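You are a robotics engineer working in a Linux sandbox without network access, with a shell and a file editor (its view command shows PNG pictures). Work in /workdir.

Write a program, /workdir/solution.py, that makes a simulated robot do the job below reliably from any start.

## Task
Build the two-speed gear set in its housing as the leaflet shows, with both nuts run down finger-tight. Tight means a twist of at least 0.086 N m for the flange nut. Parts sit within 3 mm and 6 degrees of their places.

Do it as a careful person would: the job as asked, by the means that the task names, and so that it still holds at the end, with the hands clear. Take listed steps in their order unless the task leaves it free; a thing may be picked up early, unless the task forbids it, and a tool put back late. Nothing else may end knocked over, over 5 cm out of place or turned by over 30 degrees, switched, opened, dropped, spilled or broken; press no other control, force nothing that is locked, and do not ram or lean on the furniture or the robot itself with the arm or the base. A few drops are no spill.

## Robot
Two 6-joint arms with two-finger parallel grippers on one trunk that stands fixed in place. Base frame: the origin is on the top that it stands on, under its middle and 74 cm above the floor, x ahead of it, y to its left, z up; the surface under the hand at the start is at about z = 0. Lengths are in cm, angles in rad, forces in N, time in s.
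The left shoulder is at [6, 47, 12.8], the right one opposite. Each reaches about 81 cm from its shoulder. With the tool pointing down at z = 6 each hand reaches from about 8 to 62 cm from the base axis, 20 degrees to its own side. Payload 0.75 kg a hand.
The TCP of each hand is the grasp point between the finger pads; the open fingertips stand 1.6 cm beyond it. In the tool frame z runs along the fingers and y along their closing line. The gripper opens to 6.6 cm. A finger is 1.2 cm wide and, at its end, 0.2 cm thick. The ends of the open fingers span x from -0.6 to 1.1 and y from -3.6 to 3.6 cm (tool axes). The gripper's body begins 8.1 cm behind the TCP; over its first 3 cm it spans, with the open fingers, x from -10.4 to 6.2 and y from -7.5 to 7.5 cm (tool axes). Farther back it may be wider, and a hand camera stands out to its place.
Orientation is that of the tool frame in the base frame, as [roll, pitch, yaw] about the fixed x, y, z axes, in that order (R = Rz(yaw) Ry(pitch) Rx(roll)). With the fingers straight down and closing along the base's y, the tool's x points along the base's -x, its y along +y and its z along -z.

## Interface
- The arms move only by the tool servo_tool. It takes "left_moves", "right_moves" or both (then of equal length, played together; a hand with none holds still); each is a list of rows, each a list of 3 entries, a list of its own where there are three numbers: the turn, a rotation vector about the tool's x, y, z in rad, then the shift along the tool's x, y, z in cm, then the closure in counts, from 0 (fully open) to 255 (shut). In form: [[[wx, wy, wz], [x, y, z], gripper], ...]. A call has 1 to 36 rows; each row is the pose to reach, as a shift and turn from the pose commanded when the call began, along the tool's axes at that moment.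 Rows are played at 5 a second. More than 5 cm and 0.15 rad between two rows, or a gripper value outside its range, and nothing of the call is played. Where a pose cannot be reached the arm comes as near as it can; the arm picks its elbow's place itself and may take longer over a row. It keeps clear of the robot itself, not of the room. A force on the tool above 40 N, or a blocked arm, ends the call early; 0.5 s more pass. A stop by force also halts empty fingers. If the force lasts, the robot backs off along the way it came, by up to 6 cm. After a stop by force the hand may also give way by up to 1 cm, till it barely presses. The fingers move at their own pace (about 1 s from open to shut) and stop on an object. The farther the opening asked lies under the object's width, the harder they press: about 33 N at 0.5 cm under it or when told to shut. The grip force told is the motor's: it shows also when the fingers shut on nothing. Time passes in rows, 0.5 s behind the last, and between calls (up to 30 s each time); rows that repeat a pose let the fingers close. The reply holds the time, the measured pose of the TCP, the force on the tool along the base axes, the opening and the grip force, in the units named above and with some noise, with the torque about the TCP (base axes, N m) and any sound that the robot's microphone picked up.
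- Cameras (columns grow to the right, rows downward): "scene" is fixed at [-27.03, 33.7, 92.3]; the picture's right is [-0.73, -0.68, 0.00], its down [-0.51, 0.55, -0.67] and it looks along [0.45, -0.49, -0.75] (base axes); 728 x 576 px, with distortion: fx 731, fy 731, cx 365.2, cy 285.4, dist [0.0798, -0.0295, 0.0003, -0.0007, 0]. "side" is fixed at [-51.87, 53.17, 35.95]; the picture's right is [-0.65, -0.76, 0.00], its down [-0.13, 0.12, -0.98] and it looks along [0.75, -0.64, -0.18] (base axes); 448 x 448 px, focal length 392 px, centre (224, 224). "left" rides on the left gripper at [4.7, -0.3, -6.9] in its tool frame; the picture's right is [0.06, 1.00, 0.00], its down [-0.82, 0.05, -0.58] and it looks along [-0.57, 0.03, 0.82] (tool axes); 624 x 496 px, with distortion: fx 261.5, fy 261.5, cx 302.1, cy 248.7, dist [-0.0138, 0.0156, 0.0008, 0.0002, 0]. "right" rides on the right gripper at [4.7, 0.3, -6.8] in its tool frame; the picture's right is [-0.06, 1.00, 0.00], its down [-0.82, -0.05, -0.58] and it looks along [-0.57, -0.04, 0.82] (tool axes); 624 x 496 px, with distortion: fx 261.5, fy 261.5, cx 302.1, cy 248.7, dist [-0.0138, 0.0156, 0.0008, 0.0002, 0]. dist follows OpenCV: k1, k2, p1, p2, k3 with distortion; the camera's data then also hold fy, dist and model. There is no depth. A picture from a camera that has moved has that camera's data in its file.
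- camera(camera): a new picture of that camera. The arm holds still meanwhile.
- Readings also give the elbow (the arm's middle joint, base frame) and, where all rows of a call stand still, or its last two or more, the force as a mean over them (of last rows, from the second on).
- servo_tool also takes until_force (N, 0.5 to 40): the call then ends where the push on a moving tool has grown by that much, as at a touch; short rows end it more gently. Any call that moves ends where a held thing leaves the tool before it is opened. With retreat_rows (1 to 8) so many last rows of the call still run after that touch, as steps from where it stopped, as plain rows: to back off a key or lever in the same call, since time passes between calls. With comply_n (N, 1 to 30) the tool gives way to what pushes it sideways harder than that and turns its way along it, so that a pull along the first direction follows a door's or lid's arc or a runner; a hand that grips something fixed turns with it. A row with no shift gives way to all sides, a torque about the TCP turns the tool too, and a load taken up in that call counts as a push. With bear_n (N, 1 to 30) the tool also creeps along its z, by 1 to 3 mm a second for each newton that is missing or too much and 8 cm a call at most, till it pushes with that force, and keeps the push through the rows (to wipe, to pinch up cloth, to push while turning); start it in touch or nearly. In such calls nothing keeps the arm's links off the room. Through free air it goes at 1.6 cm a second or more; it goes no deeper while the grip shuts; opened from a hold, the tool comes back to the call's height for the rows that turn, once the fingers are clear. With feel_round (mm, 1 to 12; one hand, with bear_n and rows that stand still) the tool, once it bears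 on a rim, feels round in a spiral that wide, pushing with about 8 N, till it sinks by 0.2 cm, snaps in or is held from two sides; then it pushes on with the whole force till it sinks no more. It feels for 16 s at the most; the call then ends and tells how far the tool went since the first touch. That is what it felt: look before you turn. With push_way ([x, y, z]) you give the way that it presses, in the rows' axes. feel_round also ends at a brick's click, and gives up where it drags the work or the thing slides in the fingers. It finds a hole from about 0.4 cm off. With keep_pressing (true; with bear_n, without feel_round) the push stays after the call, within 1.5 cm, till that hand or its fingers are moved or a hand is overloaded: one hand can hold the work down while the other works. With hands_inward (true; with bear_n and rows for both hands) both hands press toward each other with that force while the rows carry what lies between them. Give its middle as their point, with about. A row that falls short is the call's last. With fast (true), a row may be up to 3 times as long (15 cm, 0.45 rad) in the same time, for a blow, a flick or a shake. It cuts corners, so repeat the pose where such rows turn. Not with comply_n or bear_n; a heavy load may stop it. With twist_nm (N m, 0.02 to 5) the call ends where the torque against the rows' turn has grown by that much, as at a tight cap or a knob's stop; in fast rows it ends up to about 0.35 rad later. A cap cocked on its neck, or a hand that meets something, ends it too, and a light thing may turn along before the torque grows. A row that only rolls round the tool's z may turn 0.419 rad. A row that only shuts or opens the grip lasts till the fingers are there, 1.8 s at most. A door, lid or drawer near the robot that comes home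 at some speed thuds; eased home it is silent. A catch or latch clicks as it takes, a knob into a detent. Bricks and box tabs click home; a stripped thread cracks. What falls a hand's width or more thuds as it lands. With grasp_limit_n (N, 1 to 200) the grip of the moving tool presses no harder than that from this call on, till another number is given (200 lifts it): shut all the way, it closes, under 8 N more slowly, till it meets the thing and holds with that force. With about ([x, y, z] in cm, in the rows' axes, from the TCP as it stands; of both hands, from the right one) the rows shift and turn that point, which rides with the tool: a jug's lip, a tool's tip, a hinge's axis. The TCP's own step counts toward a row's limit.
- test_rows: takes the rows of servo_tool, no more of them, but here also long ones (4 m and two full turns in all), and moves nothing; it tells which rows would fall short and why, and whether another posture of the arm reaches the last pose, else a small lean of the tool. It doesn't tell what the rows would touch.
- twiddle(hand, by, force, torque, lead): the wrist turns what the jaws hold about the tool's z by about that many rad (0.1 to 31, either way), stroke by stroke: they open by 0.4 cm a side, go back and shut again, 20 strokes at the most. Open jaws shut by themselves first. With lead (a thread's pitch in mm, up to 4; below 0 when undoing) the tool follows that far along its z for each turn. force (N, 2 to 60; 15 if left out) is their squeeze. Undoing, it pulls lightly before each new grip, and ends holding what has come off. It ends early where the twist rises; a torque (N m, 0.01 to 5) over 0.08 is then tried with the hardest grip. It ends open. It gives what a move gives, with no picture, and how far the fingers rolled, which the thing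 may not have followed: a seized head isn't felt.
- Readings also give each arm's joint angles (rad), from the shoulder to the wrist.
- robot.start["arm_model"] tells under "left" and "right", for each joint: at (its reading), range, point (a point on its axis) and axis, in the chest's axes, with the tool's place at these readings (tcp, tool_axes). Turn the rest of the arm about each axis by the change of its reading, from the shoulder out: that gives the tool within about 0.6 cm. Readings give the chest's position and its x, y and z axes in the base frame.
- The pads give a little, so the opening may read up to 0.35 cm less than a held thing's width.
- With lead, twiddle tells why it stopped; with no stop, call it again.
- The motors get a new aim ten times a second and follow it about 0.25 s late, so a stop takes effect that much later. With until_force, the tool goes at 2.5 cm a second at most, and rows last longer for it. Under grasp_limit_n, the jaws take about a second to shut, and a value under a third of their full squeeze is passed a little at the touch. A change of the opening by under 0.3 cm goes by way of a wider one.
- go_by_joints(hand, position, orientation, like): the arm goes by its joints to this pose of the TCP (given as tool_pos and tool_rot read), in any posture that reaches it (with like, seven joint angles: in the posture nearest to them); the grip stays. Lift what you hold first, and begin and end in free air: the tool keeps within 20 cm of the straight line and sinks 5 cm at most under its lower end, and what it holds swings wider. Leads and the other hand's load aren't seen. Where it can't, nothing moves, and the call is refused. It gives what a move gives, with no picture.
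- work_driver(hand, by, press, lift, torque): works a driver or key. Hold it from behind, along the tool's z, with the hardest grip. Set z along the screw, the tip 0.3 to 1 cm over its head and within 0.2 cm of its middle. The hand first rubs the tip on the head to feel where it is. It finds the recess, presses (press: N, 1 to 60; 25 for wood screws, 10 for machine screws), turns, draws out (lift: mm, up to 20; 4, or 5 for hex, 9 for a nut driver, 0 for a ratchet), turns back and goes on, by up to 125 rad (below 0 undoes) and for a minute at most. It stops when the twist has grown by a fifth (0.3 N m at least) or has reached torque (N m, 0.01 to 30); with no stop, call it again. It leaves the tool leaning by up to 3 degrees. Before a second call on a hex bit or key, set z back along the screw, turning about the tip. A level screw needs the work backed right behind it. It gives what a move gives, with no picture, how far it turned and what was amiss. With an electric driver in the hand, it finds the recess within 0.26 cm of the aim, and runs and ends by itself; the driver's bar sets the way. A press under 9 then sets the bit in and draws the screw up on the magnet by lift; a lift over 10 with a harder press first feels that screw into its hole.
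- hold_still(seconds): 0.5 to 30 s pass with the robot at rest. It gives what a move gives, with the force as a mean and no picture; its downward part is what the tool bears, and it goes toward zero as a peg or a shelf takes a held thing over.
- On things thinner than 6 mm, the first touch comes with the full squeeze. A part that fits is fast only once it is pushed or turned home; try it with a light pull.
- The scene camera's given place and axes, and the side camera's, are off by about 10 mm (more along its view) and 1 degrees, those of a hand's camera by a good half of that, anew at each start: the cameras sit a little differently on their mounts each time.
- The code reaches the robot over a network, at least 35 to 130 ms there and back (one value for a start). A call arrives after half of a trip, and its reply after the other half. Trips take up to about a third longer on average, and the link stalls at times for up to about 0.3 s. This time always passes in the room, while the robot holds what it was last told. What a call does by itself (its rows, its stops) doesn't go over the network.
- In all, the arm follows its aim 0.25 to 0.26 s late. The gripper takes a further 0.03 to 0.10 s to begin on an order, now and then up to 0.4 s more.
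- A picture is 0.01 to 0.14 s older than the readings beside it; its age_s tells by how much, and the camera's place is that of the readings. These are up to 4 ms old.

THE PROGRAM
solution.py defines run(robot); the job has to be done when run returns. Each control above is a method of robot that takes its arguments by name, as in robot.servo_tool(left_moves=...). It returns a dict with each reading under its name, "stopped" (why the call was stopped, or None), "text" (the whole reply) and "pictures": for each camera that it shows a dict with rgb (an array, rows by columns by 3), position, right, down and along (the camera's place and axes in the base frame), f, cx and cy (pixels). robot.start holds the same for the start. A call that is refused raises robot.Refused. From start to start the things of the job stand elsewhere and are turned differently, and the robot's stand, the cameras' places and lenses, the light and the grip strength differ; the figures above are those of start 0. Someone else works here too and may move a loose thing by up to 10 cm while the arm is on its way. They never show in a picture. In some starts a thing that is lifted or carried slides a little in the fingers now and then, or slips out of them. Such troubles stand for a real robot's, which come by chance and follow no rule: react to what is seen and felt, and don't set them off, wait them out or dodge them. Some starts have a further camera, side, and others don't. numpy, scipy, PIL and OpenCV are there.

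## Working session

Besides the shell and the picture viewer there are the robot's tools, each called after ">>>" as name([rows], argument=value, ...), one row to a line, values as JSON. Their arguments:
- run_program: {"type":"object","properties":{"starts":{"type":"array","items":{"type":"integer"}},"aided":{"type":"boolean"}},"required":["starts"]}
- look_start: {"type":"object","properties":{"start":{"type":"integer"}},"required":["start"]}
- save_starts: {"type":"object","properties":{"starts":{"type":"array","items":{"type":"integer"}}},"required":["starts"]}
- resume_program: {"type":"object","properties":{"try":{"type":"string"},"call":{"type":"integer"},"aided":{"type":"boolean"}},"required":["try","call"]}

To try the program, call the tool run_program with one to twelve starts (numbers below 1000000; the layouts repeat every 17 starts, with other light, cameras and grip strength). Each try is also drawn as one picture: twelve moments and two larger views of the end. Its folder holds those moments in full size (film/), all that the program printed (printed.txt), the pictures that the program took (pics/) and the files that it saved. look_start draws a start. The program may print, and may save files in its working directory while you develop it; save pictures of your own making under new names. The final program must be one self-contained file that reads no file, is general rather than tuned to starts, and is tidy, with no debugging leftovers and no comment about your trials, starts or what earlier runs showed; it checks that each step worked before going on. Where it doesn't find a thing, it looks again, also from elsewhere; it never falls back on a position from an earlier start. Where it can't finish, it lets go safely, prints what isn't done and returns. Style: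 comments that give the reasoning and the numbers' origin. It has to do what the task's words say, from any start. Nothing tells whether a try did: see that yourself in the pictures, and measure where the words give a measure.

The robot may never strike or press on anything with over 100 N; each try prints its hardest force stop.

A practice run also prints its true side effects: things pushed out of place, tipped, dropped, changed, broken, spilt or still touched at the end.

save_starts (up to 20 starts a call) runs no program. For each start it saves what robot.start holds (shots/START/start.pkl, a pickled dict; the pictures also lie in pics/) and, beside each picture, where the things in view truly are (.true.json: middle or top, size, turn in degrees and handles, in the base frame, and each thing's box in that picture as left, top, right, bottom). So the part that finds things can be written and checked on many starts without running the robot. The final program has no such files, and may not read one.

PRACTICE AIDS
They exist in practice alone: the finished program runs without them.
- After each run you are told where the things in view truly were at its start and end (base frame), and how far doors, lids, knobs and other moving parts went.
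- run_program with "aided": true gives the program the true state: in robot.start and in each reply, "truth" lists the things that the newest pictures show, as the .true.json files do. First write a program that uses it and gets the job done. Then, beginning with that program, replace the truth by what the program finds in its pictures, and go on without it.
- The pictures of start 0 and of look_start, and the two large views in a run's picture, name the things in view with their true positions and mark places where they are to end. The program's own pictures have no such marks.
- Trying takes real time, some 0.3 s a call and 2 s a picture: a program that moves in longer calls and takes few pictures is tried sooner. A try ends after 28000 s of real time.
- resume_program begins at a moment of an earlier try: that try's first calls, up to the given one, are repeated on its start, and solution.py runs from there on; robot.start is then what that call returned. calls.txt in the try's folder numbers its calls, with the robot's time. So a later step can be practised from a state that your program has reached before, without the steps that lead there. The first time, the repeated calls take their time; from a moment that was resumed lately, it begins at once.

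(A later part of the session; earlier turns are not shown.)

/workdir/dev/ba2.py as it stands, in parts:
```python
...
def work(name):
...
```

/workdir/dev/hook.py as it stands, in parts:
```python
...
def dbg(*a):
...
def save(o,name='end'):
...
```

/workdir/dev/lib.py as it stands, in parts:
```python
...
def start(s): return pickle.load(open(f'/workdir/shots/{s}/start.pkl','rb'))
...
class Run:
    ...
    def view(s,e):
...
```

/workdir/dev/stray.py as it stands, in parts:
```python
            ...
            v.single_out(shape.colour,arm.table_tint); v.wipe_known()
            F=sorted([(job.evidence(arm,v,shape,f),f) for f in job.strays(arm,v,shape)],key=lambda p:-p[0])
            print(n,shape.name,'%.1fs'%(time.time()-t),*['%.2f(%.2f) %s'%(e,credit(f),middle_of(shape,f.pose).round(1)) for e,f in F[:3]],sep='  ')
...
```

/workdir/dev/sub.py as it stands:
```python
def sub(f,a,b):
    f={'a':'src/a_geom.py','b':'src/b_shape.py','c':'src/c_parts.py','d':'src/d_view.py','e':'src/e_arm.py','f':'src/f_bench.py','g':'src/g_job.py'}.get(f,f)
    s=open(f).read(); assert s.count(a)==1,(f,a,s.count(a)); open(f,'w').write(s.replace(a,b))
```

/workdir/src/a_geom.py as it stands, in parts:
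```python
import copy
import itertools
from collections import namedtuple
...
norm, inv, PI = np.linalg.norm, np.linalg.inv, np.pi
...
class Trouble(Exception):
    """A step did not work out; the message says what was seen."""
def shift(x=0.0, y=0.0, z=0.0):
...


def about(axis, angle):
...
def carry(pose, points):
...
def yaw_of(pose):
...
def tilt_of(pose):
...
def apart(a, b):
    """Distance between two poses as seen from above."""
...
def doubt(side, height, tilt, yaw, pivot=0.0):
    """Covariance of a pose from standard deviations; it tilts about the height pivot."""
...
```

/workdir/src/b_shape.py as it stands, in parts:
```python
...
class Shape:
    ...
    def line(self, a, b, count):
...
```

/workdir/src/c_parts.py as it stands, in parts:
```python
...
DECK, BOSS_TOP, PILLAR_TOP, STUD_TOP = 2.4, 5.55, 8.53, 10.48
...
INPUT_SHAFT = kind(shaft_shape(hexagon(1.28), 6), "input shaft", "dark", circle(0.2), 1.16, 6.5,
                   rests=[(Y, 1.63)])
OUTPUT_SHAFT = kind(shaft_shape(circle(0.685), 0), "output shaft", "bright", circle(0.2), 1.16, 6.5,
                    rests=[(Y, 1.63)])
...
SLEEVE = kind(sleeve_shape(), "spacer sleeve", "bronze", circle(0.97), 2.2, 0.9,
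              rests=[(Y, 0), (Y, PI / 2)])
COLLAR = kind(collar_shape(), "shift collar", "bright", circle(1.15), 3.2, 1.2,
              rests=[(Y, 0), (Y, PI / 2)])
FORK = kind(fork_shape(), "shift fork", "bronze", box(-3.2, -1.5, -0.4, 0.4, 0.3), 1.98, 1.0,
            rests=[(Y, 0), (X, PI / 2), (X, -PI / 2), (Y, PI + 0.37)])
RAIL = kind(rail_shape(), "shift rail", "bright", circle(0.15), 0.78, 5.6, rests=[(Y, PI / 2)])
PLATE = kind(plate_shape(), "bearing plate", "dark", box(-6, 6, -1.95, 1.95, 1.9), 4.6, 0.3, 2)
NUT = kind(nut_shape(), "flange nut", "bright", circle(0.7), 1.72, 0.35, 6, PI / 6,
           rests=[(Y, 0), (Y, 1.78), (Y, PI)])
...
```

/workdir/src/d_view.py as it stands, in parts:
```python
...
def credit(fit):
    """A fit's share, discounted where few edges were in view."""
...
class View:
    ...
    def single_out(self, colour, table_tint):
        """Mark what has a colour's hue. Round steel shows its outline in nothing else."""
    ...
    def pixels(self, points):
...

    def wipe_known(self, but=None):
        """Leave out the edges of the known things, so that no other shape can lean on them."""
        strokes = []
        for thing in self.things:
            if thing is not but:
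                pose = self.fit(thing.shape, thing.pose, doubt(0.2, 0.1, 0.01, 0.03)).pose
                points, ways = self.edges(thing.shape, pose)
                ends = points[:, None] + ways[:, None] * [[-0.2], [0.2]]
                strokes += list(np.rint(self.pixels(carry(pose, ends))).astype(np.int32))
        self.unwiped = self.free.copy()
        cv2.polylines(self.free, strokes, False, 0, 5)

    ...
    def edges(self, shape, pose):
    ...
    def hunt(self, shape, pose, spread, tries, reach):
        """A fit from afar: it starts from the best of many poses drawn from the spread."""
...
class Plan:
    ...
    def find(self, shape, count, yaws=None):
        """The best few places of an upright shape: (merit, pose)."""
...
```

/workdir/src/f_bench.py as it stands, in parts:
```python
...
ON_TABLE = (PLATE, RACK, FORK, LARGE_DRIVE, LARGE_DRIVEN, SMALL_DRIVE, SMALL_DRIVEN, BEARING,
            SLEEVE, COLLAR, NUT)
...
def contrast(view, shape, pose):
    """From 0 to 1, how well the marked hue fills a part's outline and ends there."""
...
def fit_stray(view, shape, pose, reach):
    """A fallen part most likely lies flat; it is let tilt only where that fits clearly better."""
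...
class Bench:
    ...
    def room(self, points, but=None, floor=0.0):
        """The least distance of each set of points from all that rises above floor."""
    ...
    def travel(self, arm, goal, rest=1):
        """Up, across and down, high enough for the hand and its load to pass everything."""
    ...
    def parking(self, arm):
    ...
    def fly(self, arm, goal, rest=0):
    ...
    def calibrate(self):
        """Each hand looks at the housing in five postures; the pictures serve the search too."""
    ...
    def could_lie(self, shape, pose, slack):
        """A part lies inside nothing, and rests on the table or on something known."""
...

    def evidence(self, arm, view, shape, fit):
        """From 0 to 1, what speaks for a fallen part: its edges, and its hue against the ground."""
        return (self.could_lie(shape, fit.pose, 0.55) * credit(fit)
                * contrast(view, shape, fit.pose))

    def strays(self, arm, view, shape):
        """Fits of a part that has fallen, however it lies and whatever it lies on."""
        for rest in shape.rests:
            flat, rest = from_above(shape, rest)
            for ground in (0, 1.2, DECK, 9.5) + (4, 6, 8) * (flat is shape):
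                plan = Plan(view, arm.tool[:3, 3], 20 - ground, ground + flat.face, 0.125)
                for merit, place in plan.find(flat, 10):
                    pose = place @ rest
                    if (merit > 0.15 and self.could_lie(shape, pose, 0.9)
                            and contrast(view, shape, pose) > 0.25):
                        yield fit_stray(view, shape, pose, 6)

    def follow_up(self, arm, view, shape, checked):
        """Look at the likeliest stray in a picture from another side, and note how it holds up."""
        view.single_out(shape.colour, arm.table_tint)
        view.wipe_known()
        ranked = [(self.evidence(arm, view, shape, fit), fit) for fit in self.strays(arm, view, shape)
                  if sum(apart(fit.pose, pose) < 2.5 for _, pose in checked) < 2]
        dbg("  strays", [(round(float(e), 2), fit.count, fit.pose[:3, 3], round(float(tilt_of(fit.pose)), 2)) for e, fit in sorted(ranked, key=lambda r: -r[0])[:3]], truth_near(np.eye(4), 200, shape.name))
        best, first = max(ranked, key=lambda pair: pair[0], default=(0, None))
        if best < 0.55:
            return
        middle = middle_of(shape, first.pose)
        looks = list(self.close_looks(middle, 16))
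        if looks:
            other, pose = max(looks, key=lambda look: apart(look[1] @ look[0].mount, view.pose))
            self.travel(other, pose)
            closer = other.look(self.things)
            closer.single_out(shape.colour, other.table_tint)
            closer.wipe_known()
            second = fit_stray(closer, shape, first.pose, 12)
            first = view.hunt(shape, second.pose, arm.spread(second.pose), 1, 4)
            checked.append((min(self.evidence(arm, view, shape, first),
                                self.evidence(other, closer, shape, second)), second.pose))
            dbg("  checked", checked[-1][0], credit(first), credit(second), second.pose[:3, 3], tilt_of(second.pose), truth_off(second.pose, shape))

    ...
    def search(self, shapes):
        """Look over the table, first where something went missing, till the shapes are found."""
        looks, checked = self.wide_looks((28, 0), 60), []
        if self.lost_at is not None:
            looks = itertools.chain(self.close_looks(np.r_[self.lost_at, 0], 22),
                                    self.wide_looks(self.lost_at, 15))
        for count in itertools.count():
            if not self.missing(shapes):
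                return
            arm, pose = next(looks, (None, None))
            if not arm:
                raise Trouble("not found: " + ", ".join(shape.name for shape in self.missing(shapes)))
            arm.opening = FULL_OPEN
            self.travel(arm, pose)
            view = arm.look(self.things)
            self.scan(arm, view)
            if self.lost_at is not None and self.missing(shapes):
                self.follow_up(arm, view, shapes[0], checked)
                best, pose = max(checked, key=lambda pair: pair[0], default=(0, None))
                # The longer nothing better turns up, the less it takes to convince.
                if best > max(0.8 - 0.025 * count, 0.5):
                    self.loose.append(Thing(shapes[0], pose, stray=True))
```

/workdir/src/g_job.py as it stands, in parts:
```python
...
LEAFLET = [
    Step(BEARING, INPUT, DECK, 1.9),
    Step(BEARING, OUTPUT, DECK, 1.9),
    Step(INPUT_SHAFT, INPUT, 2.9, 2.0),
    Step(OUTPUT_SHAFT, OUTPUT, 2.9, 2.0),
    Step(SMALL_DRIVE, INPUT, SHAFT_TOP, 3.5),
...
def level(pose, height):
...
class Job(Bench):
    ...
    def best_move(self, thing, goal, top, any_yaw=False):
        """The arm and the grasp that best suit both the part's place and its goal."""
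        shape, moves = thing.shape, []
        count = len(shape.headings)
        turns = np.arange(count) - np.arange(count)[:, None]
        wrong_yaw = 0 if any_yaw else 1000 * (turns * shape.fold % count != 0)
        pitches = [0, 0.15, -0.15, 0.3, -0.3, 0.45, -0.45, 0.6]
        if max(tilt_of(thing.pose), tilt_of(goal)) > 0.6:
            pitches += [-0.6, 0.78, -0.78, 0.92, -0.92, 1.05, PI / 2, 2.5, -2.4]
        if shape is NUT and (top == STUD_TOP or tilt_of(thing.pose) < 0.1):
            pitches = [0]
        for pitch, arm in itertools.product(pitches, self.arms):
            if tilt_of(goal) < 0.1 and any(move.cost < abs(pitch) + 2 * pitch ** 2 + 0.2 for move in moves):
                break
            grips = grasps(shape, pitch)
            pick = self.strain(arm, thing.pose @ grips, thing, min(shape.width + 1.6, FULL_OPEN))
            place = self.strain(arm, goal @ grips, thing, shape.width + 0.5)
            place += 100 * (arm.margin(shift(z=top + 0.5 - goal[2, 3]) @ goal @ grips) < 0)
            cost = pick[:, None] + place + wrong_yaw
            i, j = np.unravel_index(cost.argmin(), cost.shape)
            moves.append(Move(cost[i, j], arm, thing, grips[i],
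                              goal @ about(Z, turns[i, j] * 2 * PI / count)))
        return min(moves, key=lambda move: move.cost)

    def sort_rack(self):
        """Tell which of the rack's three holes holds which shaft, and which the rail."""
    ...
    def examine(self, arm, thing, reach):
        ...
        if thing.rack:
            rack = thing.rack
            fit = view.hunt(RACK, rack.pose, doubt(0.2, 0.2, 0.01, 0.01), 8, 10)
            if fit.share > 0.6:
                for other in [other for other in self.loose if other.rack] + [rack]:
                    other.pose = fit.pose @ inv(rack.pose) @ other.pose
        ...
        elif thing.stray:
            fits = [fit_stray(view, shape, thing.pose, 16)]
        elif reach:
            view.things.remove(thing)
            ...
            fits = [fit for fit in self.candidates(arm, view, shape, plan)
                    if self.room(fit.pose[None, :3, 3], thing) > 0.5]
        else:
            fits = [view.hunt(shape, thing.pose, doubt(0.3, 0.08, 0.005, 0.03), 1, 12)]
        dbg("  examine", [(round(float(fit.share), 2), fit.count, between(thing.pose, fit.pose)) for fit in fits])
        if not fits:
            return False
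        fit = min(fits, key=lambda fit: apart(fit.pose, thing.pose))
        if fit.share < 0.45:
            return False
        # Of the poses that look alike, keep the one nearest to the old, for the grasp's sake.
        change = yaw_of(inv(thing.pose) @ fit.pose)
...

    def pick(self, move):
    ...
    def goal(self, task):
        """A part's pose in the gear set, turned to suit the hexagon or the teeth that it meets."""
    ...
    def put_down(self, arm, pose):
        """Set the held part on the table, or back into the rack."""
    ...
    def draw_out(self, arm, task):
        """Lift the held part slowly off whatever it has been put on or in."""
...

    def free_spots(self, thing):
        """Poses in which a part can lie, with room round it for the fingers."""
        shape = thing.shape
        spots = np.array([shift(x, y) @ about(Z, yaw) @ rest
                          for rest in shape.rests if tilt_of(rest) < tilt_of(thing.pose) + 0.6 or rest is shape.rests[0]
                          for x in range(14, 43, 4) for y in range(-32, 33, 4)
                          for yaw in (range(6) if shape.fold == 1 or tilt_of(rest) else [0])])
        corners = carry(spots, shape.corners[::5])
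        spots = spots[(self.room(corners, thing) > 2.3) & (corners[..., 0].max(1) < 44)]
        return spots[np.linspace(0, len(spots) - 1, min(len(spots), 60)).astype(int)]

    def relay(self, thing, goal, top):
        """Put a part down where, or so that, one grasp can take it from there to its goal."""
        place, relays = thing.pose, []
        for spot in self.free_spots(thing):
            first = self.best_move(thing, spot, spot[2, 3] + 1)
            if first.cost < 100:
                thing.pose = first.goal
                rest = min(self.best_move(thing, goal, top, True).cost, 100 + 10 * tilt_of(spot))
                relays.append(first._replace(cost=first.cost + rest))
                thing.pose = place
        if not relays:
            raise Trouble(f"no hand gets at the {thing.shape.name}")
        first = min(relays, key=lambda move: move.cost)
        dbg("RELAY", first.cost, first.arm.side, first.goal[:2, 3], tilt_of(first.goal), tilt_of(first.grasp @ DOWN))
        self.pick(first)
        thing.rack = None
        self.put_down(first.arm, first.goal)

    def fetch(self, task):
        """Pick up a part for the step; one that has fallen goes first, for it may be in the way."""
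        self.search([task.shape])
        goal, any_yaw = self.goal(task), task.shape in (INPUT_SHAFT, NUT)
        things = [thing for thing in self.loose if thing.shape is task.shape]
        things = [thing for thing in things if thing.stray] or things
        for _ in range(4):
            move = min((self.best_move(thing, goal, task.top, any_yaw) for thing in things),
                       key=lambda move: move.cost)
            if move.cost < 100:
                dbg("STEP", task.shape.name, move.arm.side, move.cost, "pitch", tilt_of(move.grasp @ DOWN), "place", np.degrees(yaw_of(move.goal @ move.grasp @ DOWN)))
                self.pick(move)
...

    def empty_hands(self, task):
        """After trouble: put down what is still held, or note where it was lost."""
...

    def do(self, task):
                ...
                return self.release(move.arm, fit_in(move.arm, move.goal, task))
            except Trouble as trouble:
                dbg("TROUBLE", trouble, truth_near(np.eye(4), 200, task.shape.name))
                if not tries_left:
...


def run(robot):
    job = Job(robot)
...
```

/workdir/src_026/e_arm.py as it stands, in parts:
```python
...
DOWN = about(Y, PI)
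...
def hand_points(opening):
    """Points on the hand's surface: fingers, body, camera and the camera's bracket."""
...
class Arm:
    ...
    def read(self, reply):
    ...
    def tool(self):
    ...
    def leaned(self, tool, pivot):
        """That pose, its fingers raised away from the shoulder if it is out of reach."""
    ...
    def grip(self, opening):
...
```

View /workdir/v/6.png

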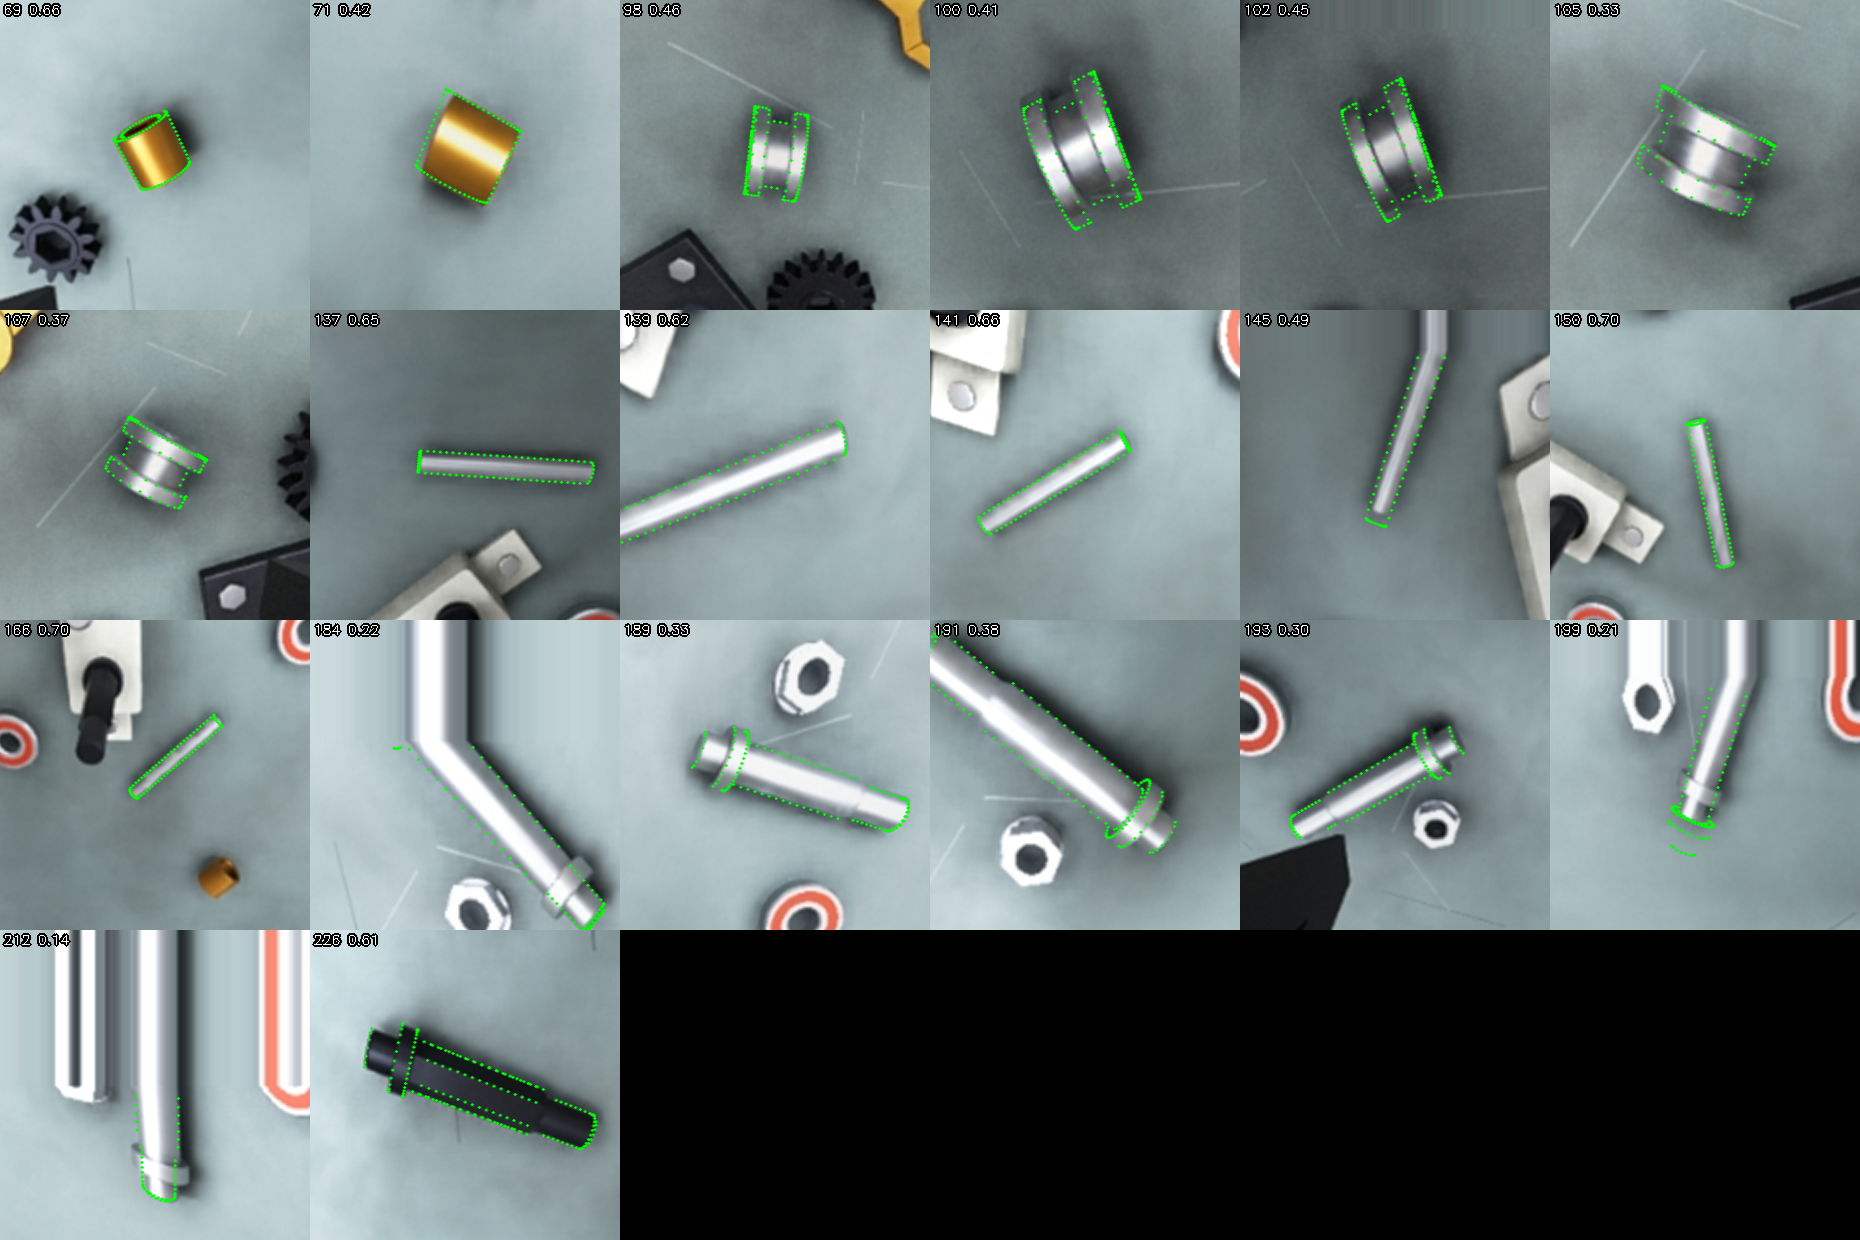

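```bash
cd /workdir && cat > t.py <<'E'
exec(open('dev/sub.py').read())
sub('a','import copy\n','')
sub('d','''        self.unwiped = self.free.copy()
''','')
sub('d','''    def wipe_known(self, but=None):''','''    def wipe_known(self):''')
sub('d','''            if thing is not but:
                pose = self.fit(thing.shape, thing.pose, doubt(0.2, 0.1, 0.01, 0.03)).pose
                points, ways = self.edges(thing.shape, pose)
                ends = points[:, None] + ways[:, None] * [[-0.2], [0.2]]
                strokes += list(np.rint(self.pixels(carry(pose, ends))).astype(np.int32))
''','''            pose = self.fit(thing.shape, thing.pose, doubt(0.2, 0.1, 0.01, 0.03)).pose
            points, ways = self.edges(thing.shape, pose)
            ends = points[:, None] + ways[:, None] * [[-0.2], [0.2]]
            strokes += list(np.rint(self.pixels(carry(pose, ends))).astype(np.int32))
''')
sub('f','''    def evidence(self, arm, view, shape, fit):''','''    def evidence(self, view, shape, fit):''')
sub('f','''        return (self.could_lie(shape, fit.pose, 0.55) * credit(fit)
                * contrast(view, shape, fit.pose))''','''        return self.could_lie(shape, fit.pose, 0.55) * credit(fit) ** 0.5 * contrast(view, shape, fit.pose)''')
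sub('f','''                for merit, place in plan.find(flat, 10):
                    pose = place @ rest
''','''                quarters = [0] if flat is shape else range(4)
                for (merit, place), quarter in itertools.product(plan.find(flat, 10), quarters):
                    pose = place @ about(Z, quarter * PI / 2) @ rest
''')
s=open('src/f_bench.py').read().replace('self.evidence(arm, ','self.evidence(').replace('self.evidence(other, ','self.evidence('); open('src/f_bench.py','w').write(s)
sub('dev/stray.py','job.evidence(arm,','job.evidence(')
sub('f','if best < 0.55:','if best < 0.25:')
sub('f','max(0.8 - 0.025 * count, 0.5)','max(0.46 - 0.015 * count, 0.28)')
sub('g','''            fits = [fit_stray(view, shape, thing.pose, 16)]
''','''            view.single_out(shape.colour, arm.table_tint)
            fits = [fit_stray(view, shape, thing.pose, 16)]
''')
sub('g','''                    if self.room(fit.pose[None, :3, 3], thing) > 0.5]
''','''                    if self.room(fit.pose[None, :3, 3], thing) > 0.5]
            if not fits:  # from a slanted hand a finger may hide half of the part
                fit = view.hunt(shape, thing.pose, doubt(0.4, 0.1, 0.005, 0.05), 4, 20)
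                fits = [fit] * bool(credit(fit) > 0.55)
''')
sub('g','''        if fit.share < 0.45:
            return False''','''        if fit.share < 0.45 and not (thing.stray and contrast(view, shape, fit.pose) > 0.3):
            return False''')
sub('c','1.72, 0.35, 6, PI / 6,','1.72, 0.35, 12, PI / 6,')
sub('g','''        wrong_yaw = 0 if any_yaw else 1000 * (turns * shape.fold % count != 0)
''','''        barred = (turns * shape.fold % count != 0) & (not any_yaw)
''')
sub('g','''        if shape is NUT and (top == STUD_TOP or tilt_of(thing.pose) < 0.1):
            pitches = [0]
''','''        if shape is NUT and top == STUD_TOP:  # the wrist turns it: from straight above, by its flats
            pitches, barred[1::2] = [0], True
''')
sub('g','place + wrong_yaw','place + 1000 * barred')
s=open('src/g_job.py').read()
a=s.index('    def free_spots('); b=s.index('    def empty_hands(')
s=s[:a]+'''    def free_spots(self, thing):
        """Poses in which a part can lie with room for the fingers, at least as upright as now."""
        shape = thing.shape
        rests = shape.rests[:1] + [rest for rest in shape.rests[1:]
                                   if tilt_of(rest) < tilt_of(thing.pose) + 0.6]
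        spots = np.array([shift(x, y) @ about(Z, yaw) @ rest
                          for x in range(14, 43, 4) for y in range(-32, 33, 4)
                          for rest in rests for yaw in range(6)])
        corners = carry(spots, shape.corners[::5])
        spots = spots[(self.room(corners, thing) > 2.3) & (corners[..., 0].max(1) < 44)]
        return np.random.default_rng(0).permutation(spots)[:60]

    def best_relay(self, thing, goal, top):
        """The best move to a spot on the table, and the cost of going on from there to the goal."""
        place, relays = thing.pose, [(np.inf, None, np.inf)]
        for spot in self.free_spots(thing):
            first = self.best_move(thing, spot, spot[2, 3] + 1)
            if first.cost < 100:
                thing.pose = first.goal
                # Where one relay is not enough, it counts as a gain to get the part more upright.
                onward = min(self.best_move(thing, goal, top, True).cost, 60 + 10 * tilt_of(spot))
                thing.pose = place
                relays.append((0.5 * first.cost + onward + 0.01 * apart(place, spot), first, onward))
                if sum(onward < 2 for _, _, onward in relays) > 5:
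                    break
        return min(relays, key=lambda relay: relay[0])[1:]

    def best_way(self, thing, task):
        """The best move to the seat; a lying part that is alike at both ends may go either end up."""
        shape, ways = thing.shape, []
        poses = [thing.pose]
        if shape in (SLEEVE, COLLAR, RAIL) and tilt_of(thing.pose) > 1.2:
            poses.append(thing.pose @ shift(z=shape.height) @ about(X, PI))
        for pose in poses:
            thing.pose = pose
            ways.append((self.best_move(thing, self.goal(task), task.top, shape in (INPUT_SHAFT, NUT)), pose))
        move, thing.pose = min(ways, key=lambda way: way[0].cost)
        return move

    def fetch(self, task):
        """Pick up a part for the step; one that has fallen goes first, for it may be in the way."""
        self.search([task.shape])
        things = [thing for thing in self.loose if thing.shape is task.shape]
        things = [thing for thing in things if thing.stray] or things
        for _ in range(4):
            move = min((self.best_way(thing, task) for thing in things), key=lambda move: move.cost)
            if move.cost > 3:
                relay, onward = self.best_relay(move.thing, self.goal(task), task.top)
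                if onward < move.cost - 2:
                    dbg("RELAY", move.cost, relay.cost, onward, relay.arm.side, relay.goal[:2, 3], tilt_of(relay.goal), tilt_of(relay.grasp @ DOWN))
                    self.pick(relay)
                    relay.thing.rack = None
                    self.put_down(relay.arm, relay.goal)
                    continue
            if move.cost >= 100:
                break
            dbg("STEP", task.shape.name, move.arm.side, move.cost, "pitch", tilt_of(move.grasp @ DOWN), "place", np.degrees(yaw_of(move.goal @ move.grasp @ DOWN)))
            self.pick(move)
            self.draw_out(move.arm, task)
            return move
        raise Trouble(f"no hand can bring the {task.shape.name} to its place")

'''+s[b:]
a=s.index('def run(robot)')
s=s[:a].rstrip()+'''

    def stand_back(self, task):
        """Let go of everything and take both hands well away from the work."""
        for _ in range(3):
            try:
                self.empty_hands(task)
                for arm in sorted(self.arms, key=lambda arm: arm is not self.working):
                    self.fly(arm, self.parking(arm))
                return
            except (Trouble, self.robot.Refused) as trouble:
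                print("While standing back:", trouble)


def run(robot):
    job, left_to_do = Job(robot), list(LEAFLET)
    try:
        job.calibrate()
        job.search(ON_TABLE)
        job.sort_rack()
        while left_to_do:
            save(job, 17 - len(left_to_do))
            job.do(left_to_do[0])
            del left_to_do[0]
        save(job, 17)
    except (Trouble, robot.Refused) as trouble:
        dbg("GIVEUP", trouble)
        print(f"Stopped: {trouble}. Not fitted:", ", ".join(task.shape.name for task in left_to_do))
    job.stand_back((left_to_do or LEAFLET)[0])
'''
open('src/g_job.py','w').write(s)
sub('g','except Trouble as trouble:\n                dbg("TROUBLE"','except (Trouble, self.robot.Refused) as trouble:\n                dbg("TROUBLE"')
E
python t.py
cat > dev/x_drop.py <<'E'
def dev_lay(job,thing,rest,rng):
    """dev only: lay a part on its side and forget it"""
    shape=thing.shape; moves=[]
    for _ in range(60):
        spot=shift(rng.uniform(12,42),np.clip(thing.pose[1,3]+rng.uniform(-20,20),-40,40))@about(Z,rng.uniform(0,7))@rest
        if job.room(carry(spot,shape.corners[::5]),thing)>1.0:
            m=job.best_move(thing,shift(z=1.2)@spot,spot[2,3]+1)
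            if m.cost<100: moves.append(m)
            if len(moves)>1: break
    if not moves: return dbg('NOLAY')
    m=min(moves,key=lambda m:m.cost); arm=m.arm
    dbg('LAY',shape.name,m.cost,m.goal[:2,3],tilt_of(m.grasp@DOWN))
    job.pick(m)
    job.travel(arm,m.goal@inv(arm.hold))
    arm.grip(shape.width+1.6); arm.held=None; job.lost_at=m.goal[:2,3]+rng.normal(0,3,2)
    arm.move(shift(z=4)@arm.tool)
def dev_drop(job,task,rng):
    """dev only: open the fingers part of the way"""
    m=job.fetch(task); arm=m.arm
    way=arm.line(shift(z=rng.uniform(1,7))@arm.tool,level(m.goal,max(task.top+1.5,rng.uniform(4,11)))@inv(arm.hold),1.5)
    u=max(rng.uniform(-.3,1),0); pose=way[int(u*len(way))]
    while job.room(np.vstack([carry(pose,hand_points(6.6)),carry(pose@arm.hold,task.shape.corners)]))<1: pose=shift(z=1)@pose
    job.travel(arm,arm.leaned(pose,pose[:3,3]))
    arm.grip(min(task.shape.width+1,6.6)); arm.grip(0)
    dbg('DROP',task.shape.name,u,(arm.tool@arm.hold)[:3,3])
_do=Job.do
def do(job,task):
    seed=int(abs(job.robot.start['left_tool_pos'][0])*100); rng=np.random.default_rng(seed+len(job.built))
    try:
        if MODE=='lay' and task.shape in (INPUT_SHAFT,OUTPUT_SHAFT,RAIL,FORK,NUT):
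            dev_lay(job,[t for t in job.loose if t.shape is task.shape][-1],task.shape.rests[min(1,len(task.shape.rests)-1)],rng)
        if MODE=='drop' and rng.random()<.5: dev_drop(job,task,rng)
    except Trouble as e: dbg('DEVTROUBLE',e)
    _do(job,task)
Job.do=do
E
echo "MODE='lay'" > x.py; python build.py dev/x_drop.py x.py
```

```text
(no output)
```

>>> run_program(starts=[4,6], aided=true)

```text
start 4: the program ran to its end; ended at 2478 s after 868 calls; force stops 1, the hardest at 40 N; side effects: none; picture: runs/029_start4/film.png
truly, at the start (base frame, cm): ball bearing middle [15.5, 31.8, 0.5], turned 53.0 degrees; ball bearing middle [25.3, 24.0, 0.5], turned 163.0 degrees; ball bearing middle [25.6, 35.7, 0.5], turned -33.0 degrees; ball bearing middle [46.0, 14.6, 0.5], turned 14.0 degrees; input shaft middle [41.0, 32.5, 5.0], turned -25.0 degrees; output shaft middle [41.0, 27.5, 5.0], turned -12.0 degrees; small drive gear middle [42.2, -5.9, 0.7], turned 115.0 degrees; large driven gear middle [20.6, -16.4, 0.7], turned 7.0 degrees; large drive gear middle [42.9, -35.1, 0.7], turned 30.0 degrees; small driven gear middle [13.2, 23.9, 0.7], turned -49.0 degrees; spacer sleeve middle [33.8, -34.8, 1.0], turned -54.0 degrees; grooved shift collar middle [23.6, -8.9, 1.0], turned -156.0 degrees; shift fork middle [49.8, -3.4, 1.2], turned -69.0 degrees; shift rail middle [41.0, 22.5, 3.8], turned 92.0 degrees; bearing plate middle [41.1, -19.8, 0.5], turned 72.0 degrees; flange nut middle [40.9, 15.3, 0.5], turned 118.0 degrees
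truly, at the end (base frame, cm): ball bearing middle [31.0, 7.1, 9.5], turned 52.0 degrees; ball bearing middle [31.0, 2.9, 2.4], turned 159.0 degrees; ball bearing middle [31.0, 7.1, 2.4], turned 101.0 degrees; ball bearing middle [31.0, 2.9, 9.5], turned -13.0 degrees; input shaft middle [31.0, 7.1, 6.1], turned -164.0 degrees; output shaft middle [31.0, 2.9, 6.1], turned 118.0 degrees; small drive gear middle [31.0, 7.1, 4.2], turned 135.0 degrees; large driven gear middle [31.0, 2.9, 4.2], turned 11.0 degrees; large drive gear middle [31.0, 7.0, 7.6], turned 135.0 degrees; small driven gear middle [31.0, 2.9, 7.6], turned -22.0 degrees; spacer sleeve middle [31.0, 7.1, 5.9], turned 51.0 degrees; grooved shift collar middle [31.1, 2.9, 5.9], turned -139.0 degrees; shift fork middle [29.3, 1.2, 6.7], turned -137.0 degrees; shift rail middle [20.2, 1.6, 0.4], turned -29.0 degrees; bearing plate middle [29.8, 5.0, 9.0], turned -90.0 degrees; flange nut middle [40.9, 15.3, 0.5], turned 118.0 degrees
Stopped: not found: flange nut. Not fitted: flange nut, flange nut
calls 868 sim 2478.0 real 2908 cpu 1224

start 6: the program ran to its end; ended at 1890 s after 815 calls; force stops 5, the hardest at 50 N; side effects: none; picture: runs/029_start6/film.png
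truly, at the start (base frame, cm): ball bearing middle [31.1, 15.7, 0.5], turned 142.0 degrees; ball bearing middle [22.0, -2.1, 0.5], turned 37.0 degrees; ball bearing middle [12.2, 18.7, 0.5], turned 13.0 degrees; ball bearing middle [46.6, 21.4, 0.5], turned 136.0 degrees; input shaft middle [41.0, 17.5, 5.0], turned -25.0 degrees; output shaft middle [41.0, 12.5, 5.0], turned -12.0 degrees; small drive gear middle [18.0, 26.1, 0.7], turned 154.0 degrees; large driven gear middle [28.2, -28.4, 0.7], turned 163.0 degrees; large drive gear middle [21.1, -16.0, 0.7], turned 119.0 degrees; small driven gear middle [26.9, 7.3, 0.7], turned -54.0 degrees; spacer sleeve middle [42.5, -12.5, 1.0], turned -127.0 degrees; grooved shift collar middle [48.7, -17.3, 1.0], turned -81.0 degrees; shift fork middle [12.3, -26.6, 1.2], turned -59.0 degrees; shift rail middle [41.0, 7.5, 3.8], turned 92.0 degrees; bearing plate middle [30.3, -44.3, 0.5], turned -98.0 degrees; flange nut middle [13.0, 10.3, 0.5], turned -125.0 degrees
truly, at the end (base frame, cm): ball bearing middle [31.0, -12.1, 2.4], turned 98.0 degrees; ball bearing middle [31.0, -7.9, 2.4], turned -52.0 degrees; ball bearing middle [31.0, -7.9, 9.5], turned 87.0 degrees; ball bearing middle [31.1, -12.1, 9.5], turned 31.0 degrees; input shaft middle [31.0, -7.9, 6.1], turned 121.0 degrees; output shaft middle [31.0, -12.1, 6.1], turned -26.0 degrees; small drive gear middle [31.0, -7.9, 4.2], turned -119.0 degrees; large driven gear middle [31.0, -12.1, 4.2], turned -160.0 degrees; large drive gear middle [31.0, -7.9, 7.6], turned -178.0 degrees; small driven gear middle [31.1, -12.1, 7.6], turned -31.0 degrees; grooved shift collar middle [31.0, -12.0, 5.9], turned -50.0 degrees; shift fork middle [29.2, -13.8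, 6.7], turned -135.0 degrees; shift rail middle [27.6, -15.5, 6.8], turned 139.0 degrees; bearing plate middle [29.9, -10.0, 9.0], turned -90.0 degrees; flange nut middle [26.2, 12.4, 0.9], turned 117.0 degrees; flange nut middle [30.4, -32.3, 0.5], turned 88.0 degrees
Stopped: the flange nut is not in the fingers. Not fitted: flange nut, flange nut
calls 815 sim 1890.2 real 2157 cpu 752
```

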